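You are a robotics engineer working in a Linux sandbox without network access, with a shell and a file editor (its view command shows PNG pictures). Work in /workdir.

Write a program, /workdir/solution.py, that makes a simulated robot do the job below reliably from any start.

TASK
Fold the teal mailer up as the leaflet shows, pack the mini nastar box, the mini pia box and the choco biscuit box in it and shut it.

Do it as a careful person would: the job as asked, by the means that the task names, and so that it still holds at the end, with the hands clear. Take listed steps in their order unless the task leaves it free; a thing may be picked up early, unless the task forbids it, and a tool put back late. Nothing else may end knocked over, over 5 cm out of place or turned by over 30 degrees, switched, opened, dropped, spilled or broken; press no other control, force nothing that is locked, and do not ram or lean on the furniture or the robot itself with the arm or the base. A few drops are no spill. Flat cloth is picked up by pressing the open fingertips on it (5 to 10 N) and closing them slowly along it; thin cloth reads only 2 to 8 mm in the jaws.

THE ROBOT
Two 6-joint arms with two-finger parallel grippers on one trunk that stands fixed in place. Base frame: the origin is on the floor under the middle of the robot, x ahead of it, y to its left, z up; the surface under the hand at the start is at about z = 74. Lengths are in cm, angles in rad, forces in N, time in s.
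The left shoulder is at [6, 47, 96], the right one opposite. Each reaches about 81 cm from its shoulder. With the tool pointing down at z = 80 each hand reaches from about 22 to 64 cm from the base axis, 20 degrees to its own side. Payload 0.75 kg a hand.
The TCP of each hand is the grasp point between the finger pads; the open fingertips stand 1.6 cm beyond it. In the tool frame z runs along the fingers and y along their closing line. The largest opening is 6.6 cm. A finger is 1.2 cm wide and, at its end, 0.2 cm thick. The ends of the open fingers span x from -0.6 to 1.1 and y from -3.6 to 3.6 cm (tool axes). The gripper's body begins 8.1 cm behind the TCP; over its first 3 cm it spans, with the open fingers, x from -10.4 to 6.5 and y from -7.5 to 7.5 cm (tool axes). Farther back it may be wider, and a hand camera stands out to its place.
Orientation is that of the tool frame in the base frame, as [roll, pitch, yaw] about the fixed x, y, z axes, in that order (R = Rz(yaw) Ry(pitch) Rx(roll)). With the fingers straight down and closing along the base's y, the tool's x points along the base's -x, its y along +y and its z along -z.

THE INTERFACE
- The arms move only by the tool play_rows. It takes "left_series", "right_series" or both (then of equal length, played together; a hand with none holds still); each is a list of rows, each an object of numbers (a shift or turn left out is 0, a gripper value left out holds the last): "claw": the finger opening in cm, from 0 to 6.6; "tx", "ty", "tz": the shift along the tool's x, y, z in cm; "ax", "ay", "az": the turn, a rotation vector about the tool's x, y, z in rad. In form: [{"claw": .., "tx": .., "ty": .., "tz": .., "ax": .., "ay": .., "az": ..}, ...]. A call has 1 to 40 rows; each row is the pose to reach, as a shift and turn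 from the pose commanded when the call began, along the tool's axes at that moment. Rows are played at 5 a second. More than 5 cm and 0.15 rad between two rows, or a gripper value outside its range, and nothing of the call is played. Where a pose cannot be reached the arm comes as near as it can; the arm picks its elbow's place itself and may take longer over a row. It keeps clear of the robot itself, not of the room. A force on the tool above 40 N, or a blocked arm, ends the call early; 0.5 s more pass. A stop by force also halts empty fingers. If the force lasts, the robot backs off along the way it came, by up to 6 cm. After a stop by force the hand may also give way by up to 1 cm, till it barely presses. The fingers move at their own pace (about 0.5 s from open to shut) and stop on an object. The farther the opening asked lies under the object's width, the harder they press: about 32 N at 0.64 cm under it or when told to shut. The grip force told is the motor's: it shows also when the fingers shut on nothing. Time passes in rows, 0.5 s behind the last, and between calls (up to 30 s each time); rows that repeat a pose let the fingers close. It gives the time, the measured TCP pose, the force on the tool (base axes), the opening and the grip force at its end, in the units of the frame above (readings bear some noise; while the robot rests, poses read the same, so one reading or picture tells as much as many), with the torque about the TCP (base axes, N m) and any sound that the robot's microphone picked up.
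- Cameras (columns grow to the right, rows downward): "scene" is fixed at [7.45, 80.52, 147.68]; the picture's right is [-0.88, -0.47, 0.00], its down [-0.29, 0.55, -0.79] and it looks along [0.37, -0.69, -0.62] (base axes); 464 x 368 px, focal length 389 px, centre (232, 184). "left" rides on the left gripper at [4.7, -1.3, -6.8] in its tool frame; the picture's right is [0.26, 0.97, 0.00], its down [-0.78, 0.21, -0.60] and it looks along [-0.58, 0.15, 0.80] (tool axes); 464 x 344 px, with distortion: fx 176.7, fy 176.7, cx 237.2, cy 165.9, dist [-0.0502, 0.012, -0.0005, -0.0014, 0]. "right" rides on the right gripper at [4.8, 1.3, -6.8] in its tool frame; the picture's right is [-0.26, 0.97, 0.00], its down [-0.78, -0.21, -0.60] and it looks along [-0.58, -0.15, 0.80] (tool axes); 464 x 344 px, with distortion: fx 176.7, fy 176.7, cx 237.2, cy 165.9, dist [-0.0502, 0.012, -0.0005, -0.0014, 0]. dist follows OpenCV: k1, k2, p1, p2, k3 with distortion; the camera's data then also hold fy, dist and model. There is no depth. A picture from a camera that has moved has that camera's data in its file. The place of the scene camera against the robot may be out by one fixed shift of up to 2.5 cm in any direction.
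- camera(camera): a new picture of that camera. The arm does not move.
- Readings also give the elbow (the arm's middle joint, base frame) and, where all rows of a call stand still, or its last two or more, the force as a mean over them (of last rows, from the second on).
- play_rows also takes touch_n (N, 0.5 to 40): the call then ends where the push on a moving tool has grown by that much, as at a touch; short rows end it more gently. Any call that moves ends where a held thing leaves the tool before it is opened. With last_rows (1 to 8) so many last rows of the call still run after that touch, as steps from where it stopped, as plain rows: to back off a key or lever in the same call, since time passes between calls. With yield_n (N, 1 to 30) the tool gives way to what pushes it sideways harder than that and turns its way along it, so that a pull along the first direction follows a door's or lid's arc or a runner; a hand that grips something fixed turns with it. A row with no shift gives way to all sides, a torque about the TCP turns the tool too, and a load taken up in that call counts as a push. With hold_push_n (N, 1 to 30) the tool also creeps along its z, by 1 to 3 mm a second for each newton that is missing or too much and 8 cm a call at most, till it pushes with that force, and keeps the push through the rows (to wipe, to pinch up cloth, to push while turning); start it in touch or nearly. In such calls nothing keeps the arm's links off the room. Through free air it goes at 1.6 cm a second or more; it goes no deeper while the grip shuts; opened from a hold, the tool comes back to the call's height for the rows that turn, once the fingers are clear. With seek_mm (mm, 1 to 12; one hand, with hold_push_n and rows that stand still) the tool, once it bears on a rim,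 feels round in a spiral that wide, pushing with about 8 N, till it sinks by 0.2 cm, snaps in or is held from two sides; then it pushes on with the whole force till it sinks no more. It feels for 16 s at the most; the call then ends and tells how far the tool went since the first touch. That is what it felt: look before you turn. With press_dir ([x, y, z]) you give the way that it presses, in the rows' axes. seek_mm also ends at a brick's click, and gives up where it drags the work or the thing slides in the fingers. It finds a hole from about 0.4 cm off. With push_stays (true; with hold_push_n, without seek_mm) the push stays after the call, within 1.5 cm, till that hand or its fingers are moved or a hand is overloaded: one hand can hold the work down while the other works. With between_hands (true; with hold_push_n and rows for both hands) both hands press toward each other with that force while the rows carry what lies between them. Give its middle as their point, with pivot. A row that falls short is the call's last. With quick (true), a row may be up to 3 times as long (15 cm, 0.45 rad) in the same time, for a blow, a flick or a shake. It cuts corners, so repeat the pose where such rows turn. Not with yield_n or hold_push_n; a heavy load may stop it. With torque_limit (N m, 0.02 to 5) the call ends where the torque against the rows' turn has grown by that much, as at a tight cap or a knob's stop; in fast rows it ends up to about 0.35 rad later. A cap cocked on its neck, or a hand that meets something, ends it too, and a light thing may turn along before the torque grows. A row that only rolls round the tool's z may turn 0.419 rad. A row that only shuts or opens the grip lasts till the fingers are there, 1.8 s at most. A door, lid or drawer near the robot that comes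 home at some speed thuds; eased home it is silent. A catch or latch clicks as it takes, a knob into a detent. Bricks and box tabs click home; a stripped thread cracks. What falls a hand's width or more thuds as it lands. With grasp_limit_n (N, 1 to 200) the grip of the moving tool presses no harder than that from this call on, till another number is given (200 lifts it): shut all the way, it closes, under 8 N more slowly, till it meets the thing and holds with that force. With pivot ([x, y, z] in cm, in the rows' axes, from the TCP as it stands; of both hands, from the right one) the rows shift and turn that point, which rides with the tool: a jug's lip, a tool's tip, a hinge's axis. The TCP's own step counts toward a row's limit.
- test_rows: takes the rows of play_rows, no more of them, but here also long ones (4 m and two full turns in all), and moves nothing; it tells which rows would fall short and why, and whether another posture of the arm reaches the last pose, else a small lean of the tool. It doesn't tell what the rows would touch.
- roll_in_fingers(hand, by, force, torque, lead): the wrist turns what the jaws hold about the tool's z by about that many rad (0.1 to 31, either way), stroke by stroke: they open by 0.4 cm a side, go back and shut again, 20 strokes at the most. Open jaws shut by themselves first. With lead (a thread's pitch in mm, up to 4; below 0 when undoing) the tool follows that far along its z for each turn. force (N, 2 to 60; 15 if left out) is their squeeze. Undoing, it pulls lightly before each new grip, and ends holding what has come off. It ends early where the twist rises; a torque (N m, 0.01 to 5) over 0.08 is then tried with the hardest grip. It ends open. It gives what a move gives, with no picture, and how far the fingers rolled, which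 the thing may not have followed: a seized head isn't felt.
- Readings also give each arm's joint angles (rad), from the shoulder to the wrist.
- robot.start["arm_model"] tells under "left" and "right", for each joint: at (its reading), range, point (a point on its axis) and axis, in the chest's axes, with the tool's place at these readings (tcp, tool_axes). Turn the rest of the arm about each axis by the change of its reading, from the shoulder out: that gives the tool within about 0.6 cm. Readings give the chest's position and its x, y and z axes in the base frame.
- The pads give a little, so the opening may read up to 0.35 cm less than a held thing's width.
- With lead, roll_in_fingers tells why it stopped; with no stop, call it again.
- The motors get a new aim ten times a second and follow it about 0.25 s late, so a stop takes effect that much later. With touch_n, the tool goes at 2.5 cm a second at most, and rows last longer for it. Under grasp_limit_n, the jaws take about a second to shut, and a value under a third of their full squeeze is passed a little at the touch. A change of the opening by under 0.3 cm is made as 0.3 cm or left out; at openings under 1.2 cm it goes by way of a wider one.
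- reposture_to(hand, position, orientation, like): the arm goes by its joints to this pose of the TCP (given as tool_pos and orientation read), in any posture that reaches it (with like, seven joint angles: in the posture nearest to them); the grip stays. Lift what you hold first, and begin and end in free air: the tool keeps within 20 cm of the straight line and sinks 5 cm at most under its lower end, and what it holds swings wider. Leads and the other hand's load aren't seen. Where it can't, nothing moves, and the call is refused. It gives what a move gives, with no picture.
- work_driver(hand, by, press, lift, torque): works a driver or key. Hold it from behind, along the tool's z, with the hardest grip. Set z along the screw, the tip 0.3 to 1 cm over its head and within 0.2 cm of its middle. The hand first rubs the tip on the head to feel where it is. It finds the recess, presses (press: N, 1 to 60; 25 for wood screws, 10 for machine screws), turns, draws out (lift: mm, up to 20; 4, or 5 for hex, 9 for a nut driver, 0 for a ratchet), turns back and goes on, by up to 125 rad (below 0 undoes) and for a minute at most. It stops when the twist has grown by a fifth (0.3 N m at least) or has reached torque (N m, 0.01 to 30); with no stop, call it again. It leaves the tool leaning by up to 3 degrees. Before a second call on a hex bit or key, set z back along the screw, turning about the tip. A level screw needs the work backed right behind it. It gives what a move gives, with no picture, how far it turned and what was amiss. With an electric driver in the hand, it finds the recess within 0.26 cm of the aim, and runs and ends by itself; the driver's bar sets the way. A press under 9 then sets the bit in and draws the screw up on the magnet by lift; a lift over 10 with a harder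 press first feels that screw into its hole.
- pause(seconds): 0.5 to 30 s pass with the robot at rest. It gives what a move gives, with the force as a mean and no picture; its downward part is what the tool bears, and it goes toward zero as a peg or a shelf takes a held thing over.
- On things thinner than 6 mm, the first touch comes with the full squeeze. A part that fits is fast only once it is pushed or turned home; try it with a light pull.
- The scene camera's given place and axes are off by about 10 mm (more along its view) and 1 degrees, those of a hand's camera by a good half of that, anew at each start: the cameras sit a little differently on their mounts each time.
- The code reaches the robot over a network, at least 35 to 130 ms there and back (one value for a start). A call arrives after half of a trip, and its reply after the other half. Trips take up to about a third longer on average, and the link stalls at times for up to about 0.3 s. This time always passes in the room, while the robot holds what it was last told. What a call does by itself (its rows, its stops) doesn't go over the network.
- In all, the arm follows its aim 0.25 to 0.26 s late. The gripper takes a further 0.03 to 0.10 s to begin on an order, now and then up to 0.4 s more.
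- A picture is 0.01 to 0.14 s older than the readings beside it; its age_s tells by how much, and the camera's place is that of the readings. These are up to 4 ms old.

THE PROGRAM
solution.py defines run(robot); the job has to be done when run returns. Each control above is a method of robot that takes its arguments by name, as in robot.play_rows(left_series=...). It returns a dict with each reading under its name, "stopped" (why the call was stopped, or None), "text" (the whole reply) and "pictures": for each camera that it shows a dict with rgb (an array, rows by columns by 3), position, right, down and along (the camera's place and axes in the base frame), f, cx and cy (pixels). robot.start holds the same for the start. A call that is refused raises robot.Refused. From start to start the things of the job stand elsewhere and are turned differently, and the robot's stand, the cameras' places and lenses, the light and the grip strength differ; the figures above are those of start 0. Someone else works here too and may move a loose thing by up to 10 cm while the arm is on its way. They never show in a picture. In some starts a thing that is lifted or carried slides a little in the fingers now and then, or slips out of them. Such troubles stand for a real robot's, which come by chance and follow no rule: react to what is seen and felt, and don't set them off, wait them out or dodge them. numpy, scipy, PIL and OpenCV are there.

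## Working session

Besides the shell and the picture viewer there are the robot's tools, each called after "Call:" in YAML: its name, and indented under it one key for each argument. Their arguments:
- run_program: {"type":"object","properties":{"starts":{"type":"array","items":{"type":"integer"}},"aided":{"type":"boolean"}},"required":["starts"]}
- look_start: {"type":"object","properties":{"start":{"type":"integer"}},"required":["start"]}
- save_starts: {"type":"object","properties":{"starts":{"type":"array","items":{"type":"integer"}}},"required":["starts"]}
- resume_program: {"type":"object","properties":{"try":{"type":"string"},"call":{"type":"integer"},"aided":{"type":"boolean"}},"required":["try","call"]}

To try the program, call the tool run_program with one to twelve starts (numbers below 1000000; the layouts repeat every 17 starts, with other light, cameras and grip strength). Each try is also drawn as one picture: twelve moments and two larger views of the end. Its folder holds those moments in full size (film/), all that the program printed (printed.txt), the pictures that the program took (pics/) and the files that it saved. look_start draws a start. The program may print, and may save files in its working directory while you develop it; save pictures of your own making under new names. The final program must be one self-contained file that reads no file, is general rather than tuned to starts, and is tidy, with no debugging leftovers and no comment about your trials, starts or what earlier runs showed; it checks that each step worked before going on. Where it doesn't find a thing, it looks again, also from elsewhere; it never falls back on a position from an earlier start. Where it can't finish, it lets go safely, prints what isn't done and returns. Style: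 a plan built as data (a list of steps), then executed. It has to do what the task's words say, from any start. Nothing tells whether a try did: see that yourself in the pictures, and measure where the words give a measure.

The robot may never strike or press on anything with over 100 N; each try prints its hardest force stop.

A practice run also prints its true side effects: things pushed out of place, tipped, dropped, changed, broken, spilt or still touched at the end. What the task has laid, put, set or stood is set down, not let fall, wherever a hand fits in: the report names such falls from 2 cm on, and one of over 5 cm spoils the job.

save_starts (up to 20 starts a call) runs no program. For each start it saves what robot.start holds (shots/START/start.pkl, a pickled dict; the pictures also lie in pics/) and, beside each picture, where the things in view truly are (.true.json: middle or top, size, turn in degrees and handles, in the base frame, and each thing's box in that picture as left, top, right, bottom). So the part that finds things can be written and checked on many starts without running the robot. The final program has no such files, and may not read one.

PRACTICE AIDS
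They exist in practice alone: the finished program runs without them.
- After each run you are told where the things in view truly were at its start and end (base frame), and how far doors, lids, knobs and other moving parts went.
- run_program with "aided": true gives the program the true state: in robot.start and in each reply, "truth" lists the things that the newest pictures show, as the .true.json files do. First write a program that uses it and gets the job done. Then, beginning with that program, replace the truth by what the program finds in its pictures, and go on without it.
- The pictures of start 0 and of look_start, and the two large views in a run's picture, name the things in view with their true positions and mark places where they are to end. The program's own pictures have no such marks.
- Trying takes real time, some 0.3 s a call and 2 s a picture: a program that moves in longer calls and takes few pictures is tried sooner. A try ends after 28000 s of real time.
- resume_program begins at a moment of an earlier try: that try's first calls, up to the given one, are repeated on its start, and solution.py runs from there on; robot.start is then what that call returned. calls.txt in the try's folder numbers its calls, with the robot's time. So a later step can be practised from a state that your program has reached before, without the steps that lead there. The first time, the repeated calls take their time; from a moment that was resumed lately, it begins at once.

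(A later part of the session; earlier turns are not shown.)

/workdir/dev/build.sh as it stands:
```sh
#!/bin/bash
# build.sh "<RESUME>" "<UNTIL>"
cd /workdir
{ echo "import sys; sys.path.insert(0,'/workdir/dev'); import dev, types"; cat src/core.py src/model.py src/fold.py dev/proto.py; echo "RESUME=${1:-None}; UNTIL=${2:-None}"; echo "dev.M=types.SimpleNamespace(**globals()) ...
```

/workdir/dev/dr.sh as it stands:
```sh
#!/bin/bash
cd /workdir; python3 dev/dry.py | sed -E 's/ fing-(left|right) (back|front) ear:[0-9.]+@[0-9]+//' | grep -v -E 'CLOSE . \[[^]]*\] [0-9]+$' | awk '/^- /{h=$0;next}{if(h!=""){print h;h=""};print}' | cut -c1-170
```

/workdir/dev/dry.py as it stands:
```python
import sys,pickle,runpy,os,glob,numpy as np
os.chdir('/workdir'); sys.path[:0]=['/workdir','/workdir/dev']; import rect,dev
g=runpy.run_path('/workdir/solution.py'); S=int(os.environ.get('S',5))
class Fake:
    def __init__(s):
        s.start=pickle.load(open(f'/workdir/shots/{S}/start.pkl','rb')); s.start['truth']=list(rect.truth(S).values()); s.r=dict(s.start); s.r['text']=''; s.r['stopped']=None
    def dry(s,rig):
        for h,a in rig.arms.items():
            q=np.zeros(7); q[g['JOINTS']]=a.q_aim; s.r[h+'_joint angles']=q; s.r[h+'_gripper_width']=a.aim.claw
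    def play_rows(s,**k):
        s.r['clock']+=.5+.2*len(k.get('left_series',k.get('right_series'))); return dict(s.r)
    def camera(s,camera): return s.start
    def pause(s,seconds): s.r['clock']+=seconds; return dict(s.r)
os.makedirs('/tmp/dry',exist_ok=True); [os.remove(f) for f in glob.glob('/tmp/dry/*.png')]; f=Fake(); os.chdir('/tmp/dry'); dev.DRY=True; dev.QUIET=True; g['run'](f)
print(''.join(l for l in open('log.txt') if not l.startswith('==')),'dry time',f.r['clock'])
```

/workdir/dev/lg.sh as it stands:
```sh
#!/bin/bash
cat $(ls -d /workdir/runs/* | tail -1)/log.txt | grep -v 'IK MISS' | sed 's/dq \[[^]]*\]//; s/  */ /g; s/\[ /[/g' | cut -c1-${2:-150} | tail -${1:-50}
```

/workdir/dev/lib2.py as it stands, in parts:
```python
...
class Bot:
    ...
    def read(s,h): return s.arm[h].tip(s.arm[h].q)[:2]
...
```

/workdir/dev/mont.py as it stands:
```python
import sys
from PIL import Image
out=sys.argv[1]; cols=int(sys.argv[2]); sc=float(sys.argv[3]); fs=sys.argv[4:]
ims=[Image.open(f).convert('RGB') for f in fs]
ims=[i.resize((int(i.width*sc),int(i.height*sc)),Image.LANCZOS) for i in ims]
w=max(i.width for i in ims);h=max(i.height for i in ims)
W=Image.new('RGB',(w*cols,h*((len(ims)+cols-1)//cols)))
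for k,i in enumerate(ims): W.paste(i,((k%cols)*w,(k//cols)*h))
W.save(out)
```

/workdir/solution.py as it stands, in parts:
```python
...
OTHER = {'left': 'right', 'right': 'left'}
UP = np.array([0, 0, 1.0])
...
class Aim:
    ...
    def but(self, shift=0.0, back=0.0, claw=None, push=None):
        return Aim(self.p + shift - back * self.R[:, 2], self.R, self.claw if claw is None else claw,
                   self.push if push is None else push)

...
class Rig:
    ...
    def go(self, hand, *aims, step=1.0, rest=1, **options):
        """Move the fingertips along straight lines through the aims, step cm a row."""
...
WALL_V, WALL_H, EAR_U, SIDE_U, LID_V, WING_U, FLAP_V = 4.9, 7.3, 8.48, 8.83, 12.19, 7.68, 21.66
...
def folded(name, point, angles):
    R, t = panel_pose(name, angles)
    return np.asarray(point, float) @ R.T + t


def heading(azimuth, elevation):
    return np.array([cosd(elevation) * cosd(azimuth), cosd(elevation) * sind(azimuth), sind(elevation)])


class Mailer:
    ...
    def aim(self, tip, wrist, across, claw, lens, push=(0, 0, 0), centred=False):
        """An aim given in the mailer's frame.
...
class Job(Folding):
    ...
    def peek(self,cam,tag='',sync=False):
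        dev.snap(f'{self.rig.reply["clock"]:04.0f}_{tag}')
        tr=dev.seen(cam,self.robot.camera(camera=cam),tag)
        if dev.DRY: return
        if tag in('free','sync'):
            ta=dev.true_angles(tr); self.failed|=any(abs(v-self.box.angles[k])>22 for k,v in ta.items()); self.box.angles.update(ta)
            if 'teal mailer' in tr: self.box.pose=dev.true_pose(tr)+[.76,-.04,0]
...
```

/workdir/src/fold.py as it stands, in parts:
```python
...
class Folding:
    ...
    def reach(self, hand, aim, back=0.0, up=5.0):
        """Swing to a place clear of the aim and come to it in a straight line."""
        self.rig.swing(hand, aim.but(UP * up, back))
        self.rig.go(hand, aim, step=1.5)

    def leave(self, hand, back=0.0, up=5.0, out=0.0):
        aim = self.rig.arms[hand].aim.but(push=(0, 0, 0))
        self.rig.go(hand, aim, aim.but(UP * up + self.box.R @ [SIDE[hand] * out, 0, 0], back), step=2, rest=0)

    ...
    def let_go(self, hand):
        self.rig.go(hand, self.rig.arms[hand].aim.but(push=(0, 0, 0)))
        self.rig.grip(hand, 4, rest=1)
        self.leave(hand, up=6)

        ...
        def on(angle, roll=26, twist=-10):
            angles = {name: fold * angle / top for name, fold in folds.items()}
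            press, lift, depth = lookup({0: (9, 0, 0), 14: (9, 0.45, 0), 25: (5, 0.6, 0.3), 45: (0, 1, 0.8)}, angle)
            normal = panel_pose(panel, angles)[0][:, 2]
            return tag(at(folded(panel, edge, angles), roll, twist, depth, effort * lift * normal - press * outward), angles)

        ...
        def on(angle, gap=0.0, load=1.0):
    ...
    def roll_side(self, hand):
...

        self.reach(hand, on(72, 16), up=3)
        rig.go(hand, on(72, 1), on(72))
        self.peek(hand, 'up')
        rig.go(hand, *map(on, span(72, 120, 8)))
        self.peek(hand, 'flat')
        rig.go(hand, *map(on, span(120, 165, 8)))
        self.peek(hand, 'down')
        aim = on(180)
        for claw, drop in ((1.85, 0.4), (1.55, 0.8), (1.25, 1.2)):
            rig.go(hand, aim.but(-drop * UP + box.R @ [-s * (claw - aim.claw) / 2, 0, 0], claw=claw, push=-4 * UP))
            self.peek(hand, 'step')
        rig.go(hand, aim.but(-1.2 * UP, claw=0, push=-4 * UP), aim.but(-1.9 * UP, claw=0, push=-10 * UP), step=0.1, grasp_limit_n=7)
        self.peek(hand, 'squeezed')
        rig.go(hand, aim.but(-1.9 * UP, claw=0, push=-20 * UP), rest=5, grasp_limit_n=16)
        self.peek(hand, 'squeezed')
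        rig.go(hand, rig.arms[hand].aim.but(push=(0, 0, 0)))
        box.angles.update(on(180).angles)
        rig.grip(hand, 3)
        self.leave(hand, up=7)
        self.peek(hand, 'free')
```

```bash
cd /workdir && dev/lg.sh 50 190 | sed -E 's/(back|front|rbe|rfe)=[0-9.]+ //g' | grep -v "^ \['stopped" | tail -n +8
```

```text
 see l flat lbe=97.1 li=48.3 lo=88.8 lt=72.0 [37. -0.8 -90. ] 
452 l [-7.9 -1.0 3.2] e 0.06 0.28 0.01 F -6 -4 2 w 2.23 
 see l down lbe=89.2 li=89.8 lo=89.1 lt=74.9 [37. -0.8 -90. ] 
453 l [-8.1 -1.0 2.5] e -0.14 0.03 -0.40 F -5 -3 3 w 1.87 
 see l step lbe=89.2 li=97.6 lo=89.4 lt=74.5 [37. -0.8 -90. ] 
455 l [-8.2 -1.0 2.1] e -0.25 0.07 -0.07 F -4 -6 16 w 0.94 
 see l step lbe=89.6 li=111.7 lo=90.1 lt=68.3 [37. -0.8 -90. ] 
456 l [-8.4 -1.0 1.7] e -0.09 0.20 -0.22 F 3 2 5 w 1.3 
 see l step lbe=89.5 li=110.3 lo=90.0 lt=67.7 [37. -0.8 -90. ] 
458 l [-8.5 -1.0 1.0] e -0.02 0.22 0.44 F 1 -2 21 w 0.86 
 see l squeezed lbe=89.5 li=111.3 lo=90.0 lt=68.7 [37. -0.8 -89.9] 
461 l [-8.5 -1.0 1.0] e -0.03 0.23 0.44 F -4 -3 28 w 0.83 
 see l squeezed lbe=89.5 li=111.0 lo=90.0 lt=69.1 [37. -0.8 -89.9] 
463 l [-8.5 -1.0 1.0] e -0.04 0.24 0.39 F -0 -2 12 w 0.83 
465 l [-8.5 -1.0 1.0] e -0.21 0.29 -0.05 F 1 0 4 w 3.04 
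466 l [-8.5 -1.0 8.0] e -0.33 0.11 -0.31 F -2 -1 -4 w 3.02 
 see l free lbe=86.8 li=67.3 lo=77.5 lt=42.9 [36.9 -0.7 -89. ] 
- show
 see s sync lbe=86.8 li=67.3 lo=77.4 lt=42.9 [36.9 -0.7 -89. ] 
== end at 466.5
```

```bash
cd /workdir && python3 - <<'E'
s=open('src/fold.py').read()
i=s.index("        aim = on(180)"); j=s.index("        box.angles.update(on(180)")
s=s[:i]+'''        aim = on(180)
        rig.go(hand, aim.but(claw=0), rest=5, grasp_limit_n=7)
        self.peek(hand, 'squeezed')
        o = OTHER[hand]
        self.let_go(o)
        def behind(angle, gap=0.0):
            return box.aim(folded('back', (-s * 7.2, WALL_V + 5.6, -0.6 - gap), {'back': angle}), heading(12, 16) * [-s, 1, 1], (0, 1, 0), 0, -UP)
        self.leave(o, out=10, up=3)
        self.reach(o, behind(76, 0.5), back=10, up=2)
        for a in (84, 90, 94, 98):
            rig.go(o, behind(a), step=0.4)
            self.peek(hand, 'pushed')
        rig.go(hand, aim.but(claw=0, push=-15 * UP), rest=3)
        self.peek(hand, 'pressed')
        rig.go(hand, rig.arms[hand].aim.but(push=(0, 0, 0)))
'''+s[j:]
open('src/fold.py','w').write(s)
E
dev/build.sh "('029_start5','roll left')" "None"; echo "dev.DEC=1" >> solution.py; dev/dr.sh | tail -12
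```

```text
   CLOSE l [-6.  -1.   8.8] 17 fing-left inner:0.7@12
   CLOSE l [-8.5 -1.   2.9] 6 body-left inner:0.1@0
   CLOSE r [ 3.3 -5.1  5.1] 7 fing-front:1.0@0
   CLOSE r [7.2 7.5 5.3] 9 fing-right wing:1.0@6
   CLOSE r [7.2 6.2 5.6] 5 fing-right wing:0.7@2
   CLOSE r [7.2 5.6 5.8] 3 fing-right wing:0.7@2
   CLOSE r [7.2 5.3 5.8] 2 fing-right wing:0.7@0
   CLOSE r [7.2 4.9 5.8] 2 fing-right wing:0.9@0
   CLOSE l [-8.5 -1.   2.9] 8 body-left inner:0.1@0
   CLOSE l [-8.5 -1.   2.9] 6 body-left inner:0.1@0
- show
 dry time 41.4
```

Call:
resume_program:
  try: "029_start5"
  call: 193
  aided: true

```text
start 5: the program ran to its end; ended at 483 s after 31 calls; force stops 0; side effects: post box left side is still touched; post box left inner is still touched; post box front is still touched; picture: runs/032_start5/film.png
truly, at the start (base frame, cm): teal mailer middle [34.9, 5.8, 74.1], turned -82.0 degrees; mini nastar box middle [22.4, 25.3, 74.8], turned 104.0 degrees; teal mailer inside top [35.2, 5.9, 74.3], turned -82.0 degrees; mini pia box middle [34.4, -26.7, 74.8], turned 109.0 degrees; choco biscuit box middle [61.8, -10.9, 74.8], turned -160.0 degrees; teal mailer left back ear middle [41.6, 17.5, 74.1], turned to 0.0 degrees (shut 90.0, open 0.0); teal mailer left outer wall middle [33.1, 18.2, 74.1], turned to -0.0 degrees (shut 90.0, open 0.0); teal mailer left wall top middle [32.5, 22.1, 74.1], turned to 0.0 degrees (shut 90.0, open 0.0); teal mailer back wall middle [43.3, 7.0, 74.1], turned to -0.0 degrees (shut 90.0, open 0.0); teal mailer left inner wall middle [32.0, 26.0, 74.1], turned to 0.0 degrees (shut 90.0, open 0.0); teal mailer left lid wing middle [50.0, 18.4, 74.1], turned to 0.0 degrees (shut 90.0, open 0.0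); teal mailer left front ear middle [25.0, 15.1, 74.1], turned to -0.0 degrees (shut 90.0, open 0.0); teal mailer right wall top middle [37.2, -10.5, 74.1], turned to 0.0 degrees (shut 90.0, open 0.0); teal mailer right inner wall middle [37.8, -14.4, 74.1], turned to 0.0 degrees (shut 90.0, open 0.0); teal mailer right outer wall middle [36.6, -6.6, 74.1], turned to -0.0 degrees (shut 90.0, open 0.0); teal mailer right front ear middle [28.1, -5.9, 74.1], turned to -0.0 degrees (shut 90.0, open 0.0)
truly, at the end (base frame, cm): teal mailer middle [34.9, 0.9, 79.3], turned -97.0 degrees; mini nastar box middle [22.4, 25.3, 74.8], turned 104.0 degrees; teal mailer inside top [35.4, 0.9, 79.3], turned -97.0 degrees; mini pia box middle [28.9, -42.5, 74.8], turned 90.0 degrees; choco biscuit box middle [53.1, -35.9, 74.8], turned -160.0 degrees; teal mailer left front ear middle [33.9, 8.7, 85.1], turned to 89.1 degrees (shut 90.0, open 0.0); teal mailer left inner wall middle [36.9, 6.8, 84.7], turned to 96.2 degrees (shut 90.0, open 0.0); teal mailer left outer wall middle [36.9, 8.9, 84.3], turned to 88.4 degrees (shut 90.0, open 0.0); teal mailer left wall top middle [37.9, 7.9, 87.9], turned to 60.2 degrees (shut 90.0, open 0.0); teal mailer right back ear middle [37.9, -8.1, 80.4], turned to 97.7 degrees (shut 90.0, open 0.0); teal mailer right lid wing middle [42.6, -12.1, 86.9], turned to 0.2 degrees (shut 90.0, open 0.0); teal mailer front wall middle [30.8, 0.6, 84.1], turned to 83.8 degrees (shut 90.0, open 0.0); teal mailer back wall middle [40.9, -0.2, 81.3], turned to 83.8 degrees (shut 90.0, open 0.0); teal mailer right outer wall middle [33.4, -11.3, 77.1], turned to 1.3 degrees (shut 90.0, open 0.0); teal mailer right front ear middle [31.9, -7.7, 82.1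], turned to 94.3 degrees (shut 90.0, open 0.0); teal mailer lid middle [43.9, -2.0, 88.9], turned to -0.0 degrees (shut 90.0, open 0.0)
truly, parts that move: teal mailer left back ear turns from 90 (shut) to 0 (open) degrees: 0 at the start, 0 to 97.1 on the way, 89.1 at the end; teal mailer left outer wall turns from 90 (shut) to 0 (open) degrees: -0 at the start, -0 to 90.4 on the way, 88.4 at the end; teal mailer left wall top turns from 90 (shut) to 0 (open) degrees: 0 at the start, 0 to 75.1 on the way, 60.2 at the end; teal mailer back wall turns from 90 (shut) to 0 (open) degrees: -0 at the start, -0 to 83.8 on the way, 83.8 at the end; teal mailer left inner wall turns from 90 (shut) to 0 (open) degrees: 0 at the start, 0 to 111.1 on the way, 96.2 at the end; teal mailer left lid wing turns from 90 (shut) to 0 (open) degrees: 0 at the start, 0 to 0 on the way, 0 at the end; teal mailer left front ear turns from 90 (shut) to 0 (open) degrees: -0 at the start, -0 to 93.9 on the way, 89.1 at the end; teal mailer right wall top turns from 90 (shut) to 0 (open) degrees: 0 at the start, 0 to 0 on the way, -0 at the end
```

```bash
cd /workdir && dev/lg.sh 50 190 | sed -E 's/(front|rbe|rfe|lfe)=[0-9.]+ //g' | grep -v -E "^ \['stopped|^[0-9]+ r" | tail -n +10
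```

```text
 see l down back=77.4 lbe=89.9 li=90.0 lo=89.3 lt=75.1 [37. -0.8 -90. ] 
453 l [-8.5 -1.0 2.9] e 0.30 0.20 0.22 F -5 -3 3 w 1.51 
 see l squeezed back=77.4 lbe=89.3 li=97.7 lo=89.4 lt=74.5 [37. -0.8 -90. ] 
 see l pushed back=77.6 lbe=89.5 li=111.0 lo=90.0 lt=69.0 [36.7 -1.1 -92.2] tilt 1
 see l pushed back=77.8 lbe=89.5 li=111.1 lo=90.0 lt=68.9 [36.5 -1.1 -93.1] tilt 1
 see l pushed back=77.9 lbe=89.5 li=111.1 lo=90.0 lt=68.9 [36.4 -1.2 -94.1] tilt 2
 see l pushed back=78.0 lbe=89.5 li=111.1 lo=90.0 lt=68.9 [36.2 -1.2 -95. ] tilt 2
477 l [-8.5 -1.0 2.9] e 0.22 0.22 -0.31 F 3 3 13 w 0.95 
 see l pressed back=78.2 lbe=89.5 li=110.3 lo=90.0 lt=69.7 [36.2 -1.2 -95.1] tilt 2
479 l [-8.5 -1.0 2.9] e -0.02 0.06 -0.39 F 1 1 1 w 0.97 
481 l [-8.5 -1.0 2.9] e 0.10 0.09 -0.34 F 0 -0 -0 w 2.99 
483 l [-8.5 -1.0 9.9] e -0.14 -0.12 -0.29 F -0 -1 -5 w 3.01 
 see l free back=83.8 lbe=89.1 li=96.2 lo=88.4 lt=60.2 ro=1.3 [34.9 0.9 -96.6] tilt 19
- show
 see s sync back=83.8 li=96.2 lo=88.4 lt=60.2 ro=1.3 [34.9 0.9 -96.6] tilt 19
== end at 482.6
```

```bash
cd /workdir; sed -n '/== crease back/,/== right ears/p' runs/027_start5/log.txt | cut -c1-120; grep -n '==' runs/027_start5/log.txt | tr '\n' ' '; sed -n '80,98p' runs/027_start5/calls.txt | tr '\n' ';';  python3 dev/mont.py m.png 2 1.0 $(ls runs/027_start5/pics/*right.png | tail -8 | head -4)
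```

```text
== crease back at 216.3
- hold left -14.5 0.8 0 28
225 l [-14.5 0.8 9.6] e 4.21 -2.06 -0.52 F 6 6 -3 w 6.57 
230 l [-14.5 0.8 9.6] e 0.06 0.08 -0.07 F 5 6 -4 w 6.57 
232 l [-14.5 0.8 1.6] e -0.03 0.00 -0.13 F -2 -3 4 w 6.57 
236 l [-14.5 0.8 0.6] e 0.24 0.21 0.10 F -2 -1 31 w 6.59 
- swing_back right 148
237 r [17.2 9.1 7.8] e -0.17 -0.12 -0.41 F -0 3 -5 w 6.55 
239 r [15.4 9.1 4.9] e -0.32 -0.18 -0.17 F 2 -7 4 w 6.55 
241 r [5.6 9.1 4.9] e -0.23 0.02 -0.21 F 4 -9 4 w 6.55 
  see r under back=41 lfe=-12 lid=-1 rbe=19 [ 37.5  -0.4 -87. ] 
247 r [7.7 3.3 5.5] e -0.00 -0.23 -1.03 F -1 10 -5 w 2.0 
  see r mid back=105 lbe=-1 lfe=-12 rbe=-10 rfe=-12 [ 37.3  -0.5 -87.3] 
249 r [8.3 -0.5 2.4] e -0.06 0.63 0.26 F -3 12 3 w 3.6 
250 r [8.3 -1.0 2.2] e -0.10 0.89 0.41 F -6 15 3 w 3.64 
251 r [8.4 -1.3 2.1] e -0.15 0.98 0.53 F -5 15 3 w 3.64 
252 r [8.4 -1.4 1.9] e -0.24 0.99 0.61 F -5 15 5 w 3.64 
  see r up lbe=-17 lfe=-12 rbe=-18 rfe=-12 [ 37.1  -0.5 -88.1] 
262 r [7.6 4.9 6.1] e -0.22 -0.07 -0.42 F -3 9 -7 w 4.52 
264 r [14.9 7.7 7.8] e -0.21 -0.04 -0.36 F 1 -3 -4 w 4.52 
  see r free lbe=-5 lfe=-12 rbe=-3 [ 37.1  -0.5 -88.1] 
- leave left
267 l [-14.7 0.7 5.6] e -0.14 0.00 -0.13 F 4 3 -5 w 6.57 
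- show
  see s sync lbe=-5 lfe=-12 rbe=-3 [ 37.1  -0.5 -88.1] 
== right ears at 267.4
1:== pry front at 61.1 17:== crease front at 97.2 34:== pry back at 130.6 52:== raise back at 165.1 73:== crease back at 216.3 98:== right ears at 267.4 124:== end at 323.4 80 189.7 s play_rows;81 193.3 s play_rows;82 193.4 s camera;83 198.5 s play_rows;84 199.5 s play_rows;85 200.5 s play_rows;86 201.5 s play_rows;87 208.1 s pause;88 208.2 s camera;89 211.4 s play_rows;90 213.0 s play_rows;91 213.1 s camera;92 216.3 s play_rows;93 225.0 s play_rows;94 230.4 s play_rows;95 232.4 s play_rows;96 236.2 s play_rows;97 237.3 s play_rows;98 238.7 s play_rows;
```

View /workdir/m.png

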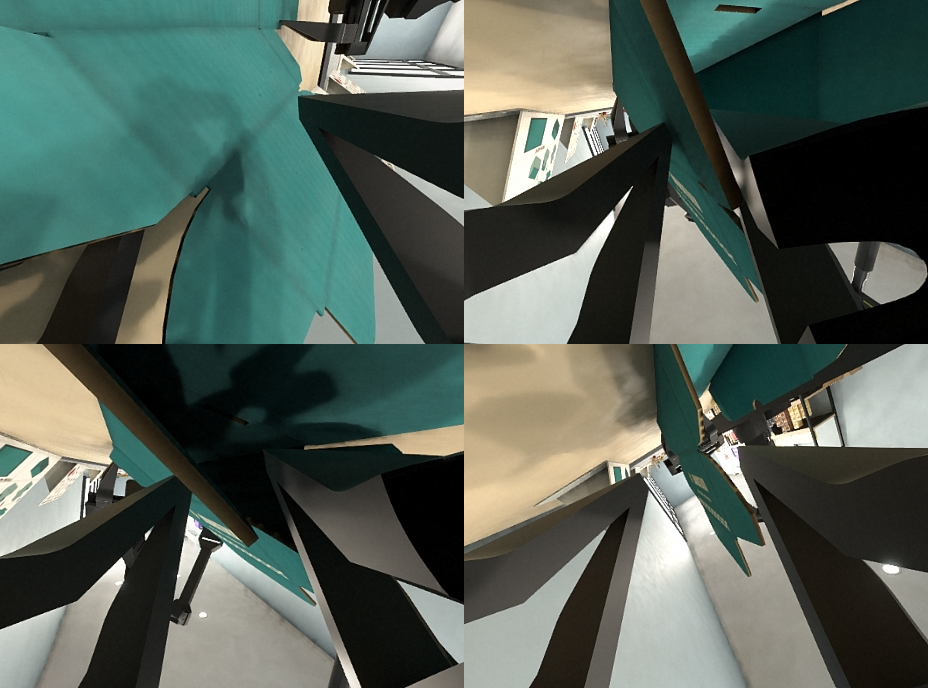

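```bash
cd /workdir; ls; ls src dev; wc -l src/*.py dev/*.py; cat src/core.py
```

```text
dev
geo.py
leaf.png
m.png
pics
r.png
rect.py
runs
shots
solution.py
src
start0
dev:
__pycache__
a1.py
a2.py
a3.py
a4.py
a5.py
a6.py
a7.py
build.sh
dev.py
dr.sh
dry.py
e1.py
e2.py
e3.py
e4.py
e5.py
e6.py
e7.py
ev.sh
lg.sh
lib0.py
lib1.py
lib2.py
mont.py
opt.py
ortho.py
proto.py
shape.py
vis0.py

src:
core.py
fold.py
model.py
  228 src/core.py
  240 src/fold.py
  101 src/model.py
   20 dev/a1.py
   40 dev/a2.py
   19 dev/a3.py
   15 dev/a4.py
   39 dev/a5.py
   17 dev/a6.py
   18 dev/a7.py
   95 dev/dev.py
   15 dev/dry.py
   15 dev/e1.py
   23 dev/e2.py
   11 dev/e3.py
   31 dev/e4.py
   27 dev/e5.py
   32 dev/e6.py
   17 dev/e7.py
   65 dev/lib0.py
  113 dev/lib1.py
  130 dev/lib2.py
    9 dev/mont.py
   28 dev/opt.py
   17 dev/ortho.py
   68 dev/proto.py
   60 dev/shape.py
   64 dev/vis0.py
 1557 total
import re

import numpy as np
import cv2
from scipy.ndimage import map_coordinates
from scipy.optimize import least_squares
from scipy.spatial.transform import Rotation

HANDS = ('left', 'right')
SIDE = {'left': -1, 'right': 1}
OTHER = {'left': 'right', 'right': 'left'}
UP = np.array([0, 0, 1.0])
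OPEN = 6.6
TIP = np.array([0.42, 0, 1.72])                      # middle of the fingertips, tool frame
JOINTS = [0, 1, 3, 4, 5, 6]
STIFFNESS = np.array([75, 250, 227, 78, 100, 10.4])  # N m / rad
LAG = np.array([4.5, 11, 8, 3, 3.5, 7]) * 1e-3       # rad by which friction holds a joint back


class Trouble(Exception):
    """A step did not work out."""


def sind(a):
    return np.sin(np.radians(a))


def cosd(a):
    return np.cos(np.radians(a))


def unit(v):
    v = np.asarray(v, float)
    return v / np.linalg.norm(v)


def rot(v):
    return cv2.Rodrigues(np.asarray(v, float))[0]


def rotvec(R):
    return Rotation.from_matrix(R).as_rotvec()


def wrap(a, period=360):
    return (a + period / 2) % period - period / 2


def span(a, b, step):
    """Values from a (left out) to b in even steps."""
    return np.linspace(a, b, int(np.ceil(abs(b - a) / step)) + 1)[1:]


class Aim:
    """Where the middle of the fingertips is to be, how the tool lies, its opening and the force it exerts."""

    def __init__(self, p, R, claw, push=(0, 0, 0)):
        self.p, self.R, self.claw, self.push = np.array(p, float), R, claw, np.array(push, float)

    def but(self, shift=0.0, back=0.0, claw=None, push=None):
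        return Aim(self.p + shift - back * self.R[:, 2], self.R, self.claw if claw is None else claw,
                   self.push if push is None else push)

    def towards(self, other, f):
        return Aim(self.p + f * (other.p - self.p), self.R @ rot(f * rotvec(self.R.T @ other.R)),
                   self.claw + f * (other.claw - self.claw), self.push + f * (other.push - self.push))


class Arm:
    """Kinematics of one arm, with the offsets between its read and its true joint angles."""

    def __init__(self, model, chest):
        self.at = np.array(model['at'])[JOINTS]
        self.low, self.high = np.array(model['range'])[JOINTS].T + [[0.03], [-0.03]]
        self.points = np.array(model['point'])[JOINTS] + chest
        self.axes = [unit(model['axis'][j]) for j in JOINTS]
        self.tcp = np.array(model['tcp']) + chest
        self.tool = Rotation.from_matrix(np.array(model['tool_axes']).T).as_matrix()
        self.offsets = np.zeros(6)
        self.lag = np.zeros(6)
        self.q = self.q_aim = self.q_sent = self.aim = self.width = None

    def chain(self, q):
        R, t, axes, points = np.eye(3), np.zeros(3), [], []
        for axis, point, angle in zip(self.axes, self.points, q - self.at):
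            axes.append(R @ axis)
            points.append(R @ point + t)
            turn = rot(axis * angle)
            t, R = t + R @ (point - turn @ point), R @ turn
        return R @ self.tcp + t, R @ self.tool, np.array(axes), np.array(points)

    def tip(self, q):
        p, R, axes, points = self.chain(q + self.offsets)
        return p + R @ TIP, R, axes, points

    def solve(self, aim, q):
        """Joint angles near q that reach the aim, or None."""
        for _ in range(60):
            p, R, axes, points = self.tip(q)
            error = np.r_[aim.p - p, 20 * rotvec(aim.R @ R.T)]
            if np.abs(error).max() < 0.004:
                return q
            J = np.vstack([np.cross(axes, p - points).T, 20 * axes.T])
            step = np.linalg.solve(J.T @ J + 0.05 * np.eye(6), J.T @ error)
            q = np.clip(q + step / max(1, np.abs(step).max() / 0.3), self.low, self.high)
        return None

    def posture(self, aim):
        """Joint angles for the aim with the elbow up and the wrist bent down, or None."""
        x, y, _ = aim.p - 21.7 * aim.R[:, 2] - self.points[1]
        for roll in (0, -1.6, 1.6, -2.8, 2.8):
            q = self.solve(aim, np.array([np.arctan2(y, x) * self.axes[0][2], 0.4, 1.3, 0, 1.2, roll]))
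            if q is not None and q[4] > 0.15 and q[2] > 0.3 and abs(q[3]) < 2.75:
                return q
        return None

    def command(self, q, push):
        """Joint angles to send so that the soft joints come to q and exert the push."""
        self.lag = np.clip(self.lag + 3 * (q - self.q_aim), -LAG, LAG)
        self.q_aim = q
        p, _, axes, points = self.tip(q)
        return q + self.lag + np.cross(axes, p - points) @ push / 100 / STIFFNESS

    def settle(self):
        """Take the measured pose as the commanded one."""
        self.q_aim = self.q_sent = self.q
        self.lag = np.zeros(6)
        self.aim = Aim(*self.tip(self.q)[:2], self.aim.claw if self.aim else self.width)


class Rig:
    """Moves the two arms."""

    def __init__(self, robot):
        self.robot = robot
        self.loaded = False
        start = robot.start
        start = dev.start(robot)  #DEV
        self.arms = {h: Arm(start['arm_model'][h], start['chest position']) for h in HANDS}
        self.note(start)
        for arm in self.arms.values():
            arm.settle()

    def note(self, reply):
        self.reply = reply
        for hand, arm in self.arms.items():
            arm.q = np.array(reply[hand + '_joint angles'])[JOINTS]
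            arm.width = reply[hand + '_gripper_width']

    def play(self, hand, track, **options):
        """Play a list of (joint angles, aim). Returns False if a load was lost on the way."""
        arm, other = self.arms[hand], self.arms[OTHER[hand]]
        dev.check(self, hand, track)  #DEV
        rows = [(q, arm.command(q, aim.push), aim) for q, aim in track]
        while rows:
            series, used = [], []
            p0, R0 = arm.chain(arm.q_sent)[:2]
            for index, (q, sent, aim) in enumerate(rows):
                (p1, R1), (p2, R2) = arm.chain(arm.q_sent)[:2], arm.chain(sent)[:2]
                parts = int(max(np.linalg.norm(p2 - p1) / 4.4, np.linalg.norm(rotvec(R1.T @ R2)) / 0.135)) + 1
                if len(series) + parts > 40:
                    break
                for k in range(1, parts + 1):
                    p, R = arm.chain(arm.q_sent + (sent - arm.q_sent) * k / parts)[:2]
                    values = np.r_[R0.T @ (p - p0), rotvec(R0.T @ R), np.clip(aim.claw, 0, OPEN)]
                    series.append(dict(zip(('tx', 'ty', 'tz', 'ax', 'ay', 'az', 'claw'), map(float, values))))
                    used.append(index + 1)
                arm.q_sent, arm.aim = sent, aim
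            dev.before(self)  #DEV
            self.note(self.robot.play_rows(**{hand + '_series': series}, **options))
            dev.moved(self, hand)  #DEV
            stop = self.reply['stopped']
            if stop:
                if 'held thing left' not in stop or self.loaded:
                    arm.settle()
                    other.settle()
                    if 'held thing left' in stop:
                        return False
                    raise Trouble(f'the {hand} hand was stopped')
                arm.q_sent, other.q_sent = arm.q, other.q
                self.play(OTHER[hand], [(other.q_aim, other.aim)])
                row = re.search(r'row (\d+)', stop)
                used = used[:int(row[1])] if row else used
                rows = rows[used[-1]:] or rows[-1:]
            else:
                rows = rows[used[-1]:]
        return True

    def go(self, hand, *aims, step=1.0, rest=1, **options):
        """Move the fingertips along straight lines through the aims, step cm a row."""
        arm = self.arms[hand]
        track, q, last = [], arm.q_aim, arm.aim
        for aim in aims:
            rows = max(1, np.linalg.norm(aim.p - last.p) / step, np.linalg.norm(aim.push - last.push) / 3,
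                       np.linalg.norm(rotvec(last.R.T @ aim.R)) / 0.11)
            for f in span(0, 1, 1 / rows + 1e-9):
                between = last.towards(aim, f)
                between.angles = getattr(aim, 'angles', None)  #DEV
                q = arm.solve(between, q)
                if q is None:
                    raise Trouble(f'the {hand} hand cannot reach {between.p.round()}')
                track.append((q, between))
            last = aim
        return self.play(hand, track + track[-1:] * rest, **options)

    def swing(self, hand, aim):
        """Move through free air by the joints."""
        arm = self.arms[hand]
        goal = arm.posture(aim)
        if goal is None:
            raise Trouble(f'the {hand} hand cannot reach {aim.p.round()}')
        rows = max(np.abs(goal - arm.q_aim).max() / 0.12, np.linalg.norm(aim.p - arm.aim.p) / 3.5, 1)
        return self.play(hand, [(arm.q_aim + f * (goal - arm.q_aim), aim) for f in span(0, 1, 1 / rows)])

    def trim(self, hand, tolerance=0.15):
        """Shift the command until the soft arm has truly come to its aim."""
        arm = self.arms[hand]
        goal = arm.aim.p
        for _ in range(3):
            error = goal - arm.tip(arm.q)[0]
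            if np.linalg.norm(error) < tolerance or not self.go(hand, arm.aim.but(np.clip(0.8 * error, -1, 1))):
                break

    def grip(self, hand, claw, limit=200, rest=3):
        return self.go(hand, self.arms[hand].aim.but(claw=claw), rest=rest, grasp_limit_n=limit)

    def wait(self, seconds):
        self.note(self.robot.pause(seconds=seconds))
```

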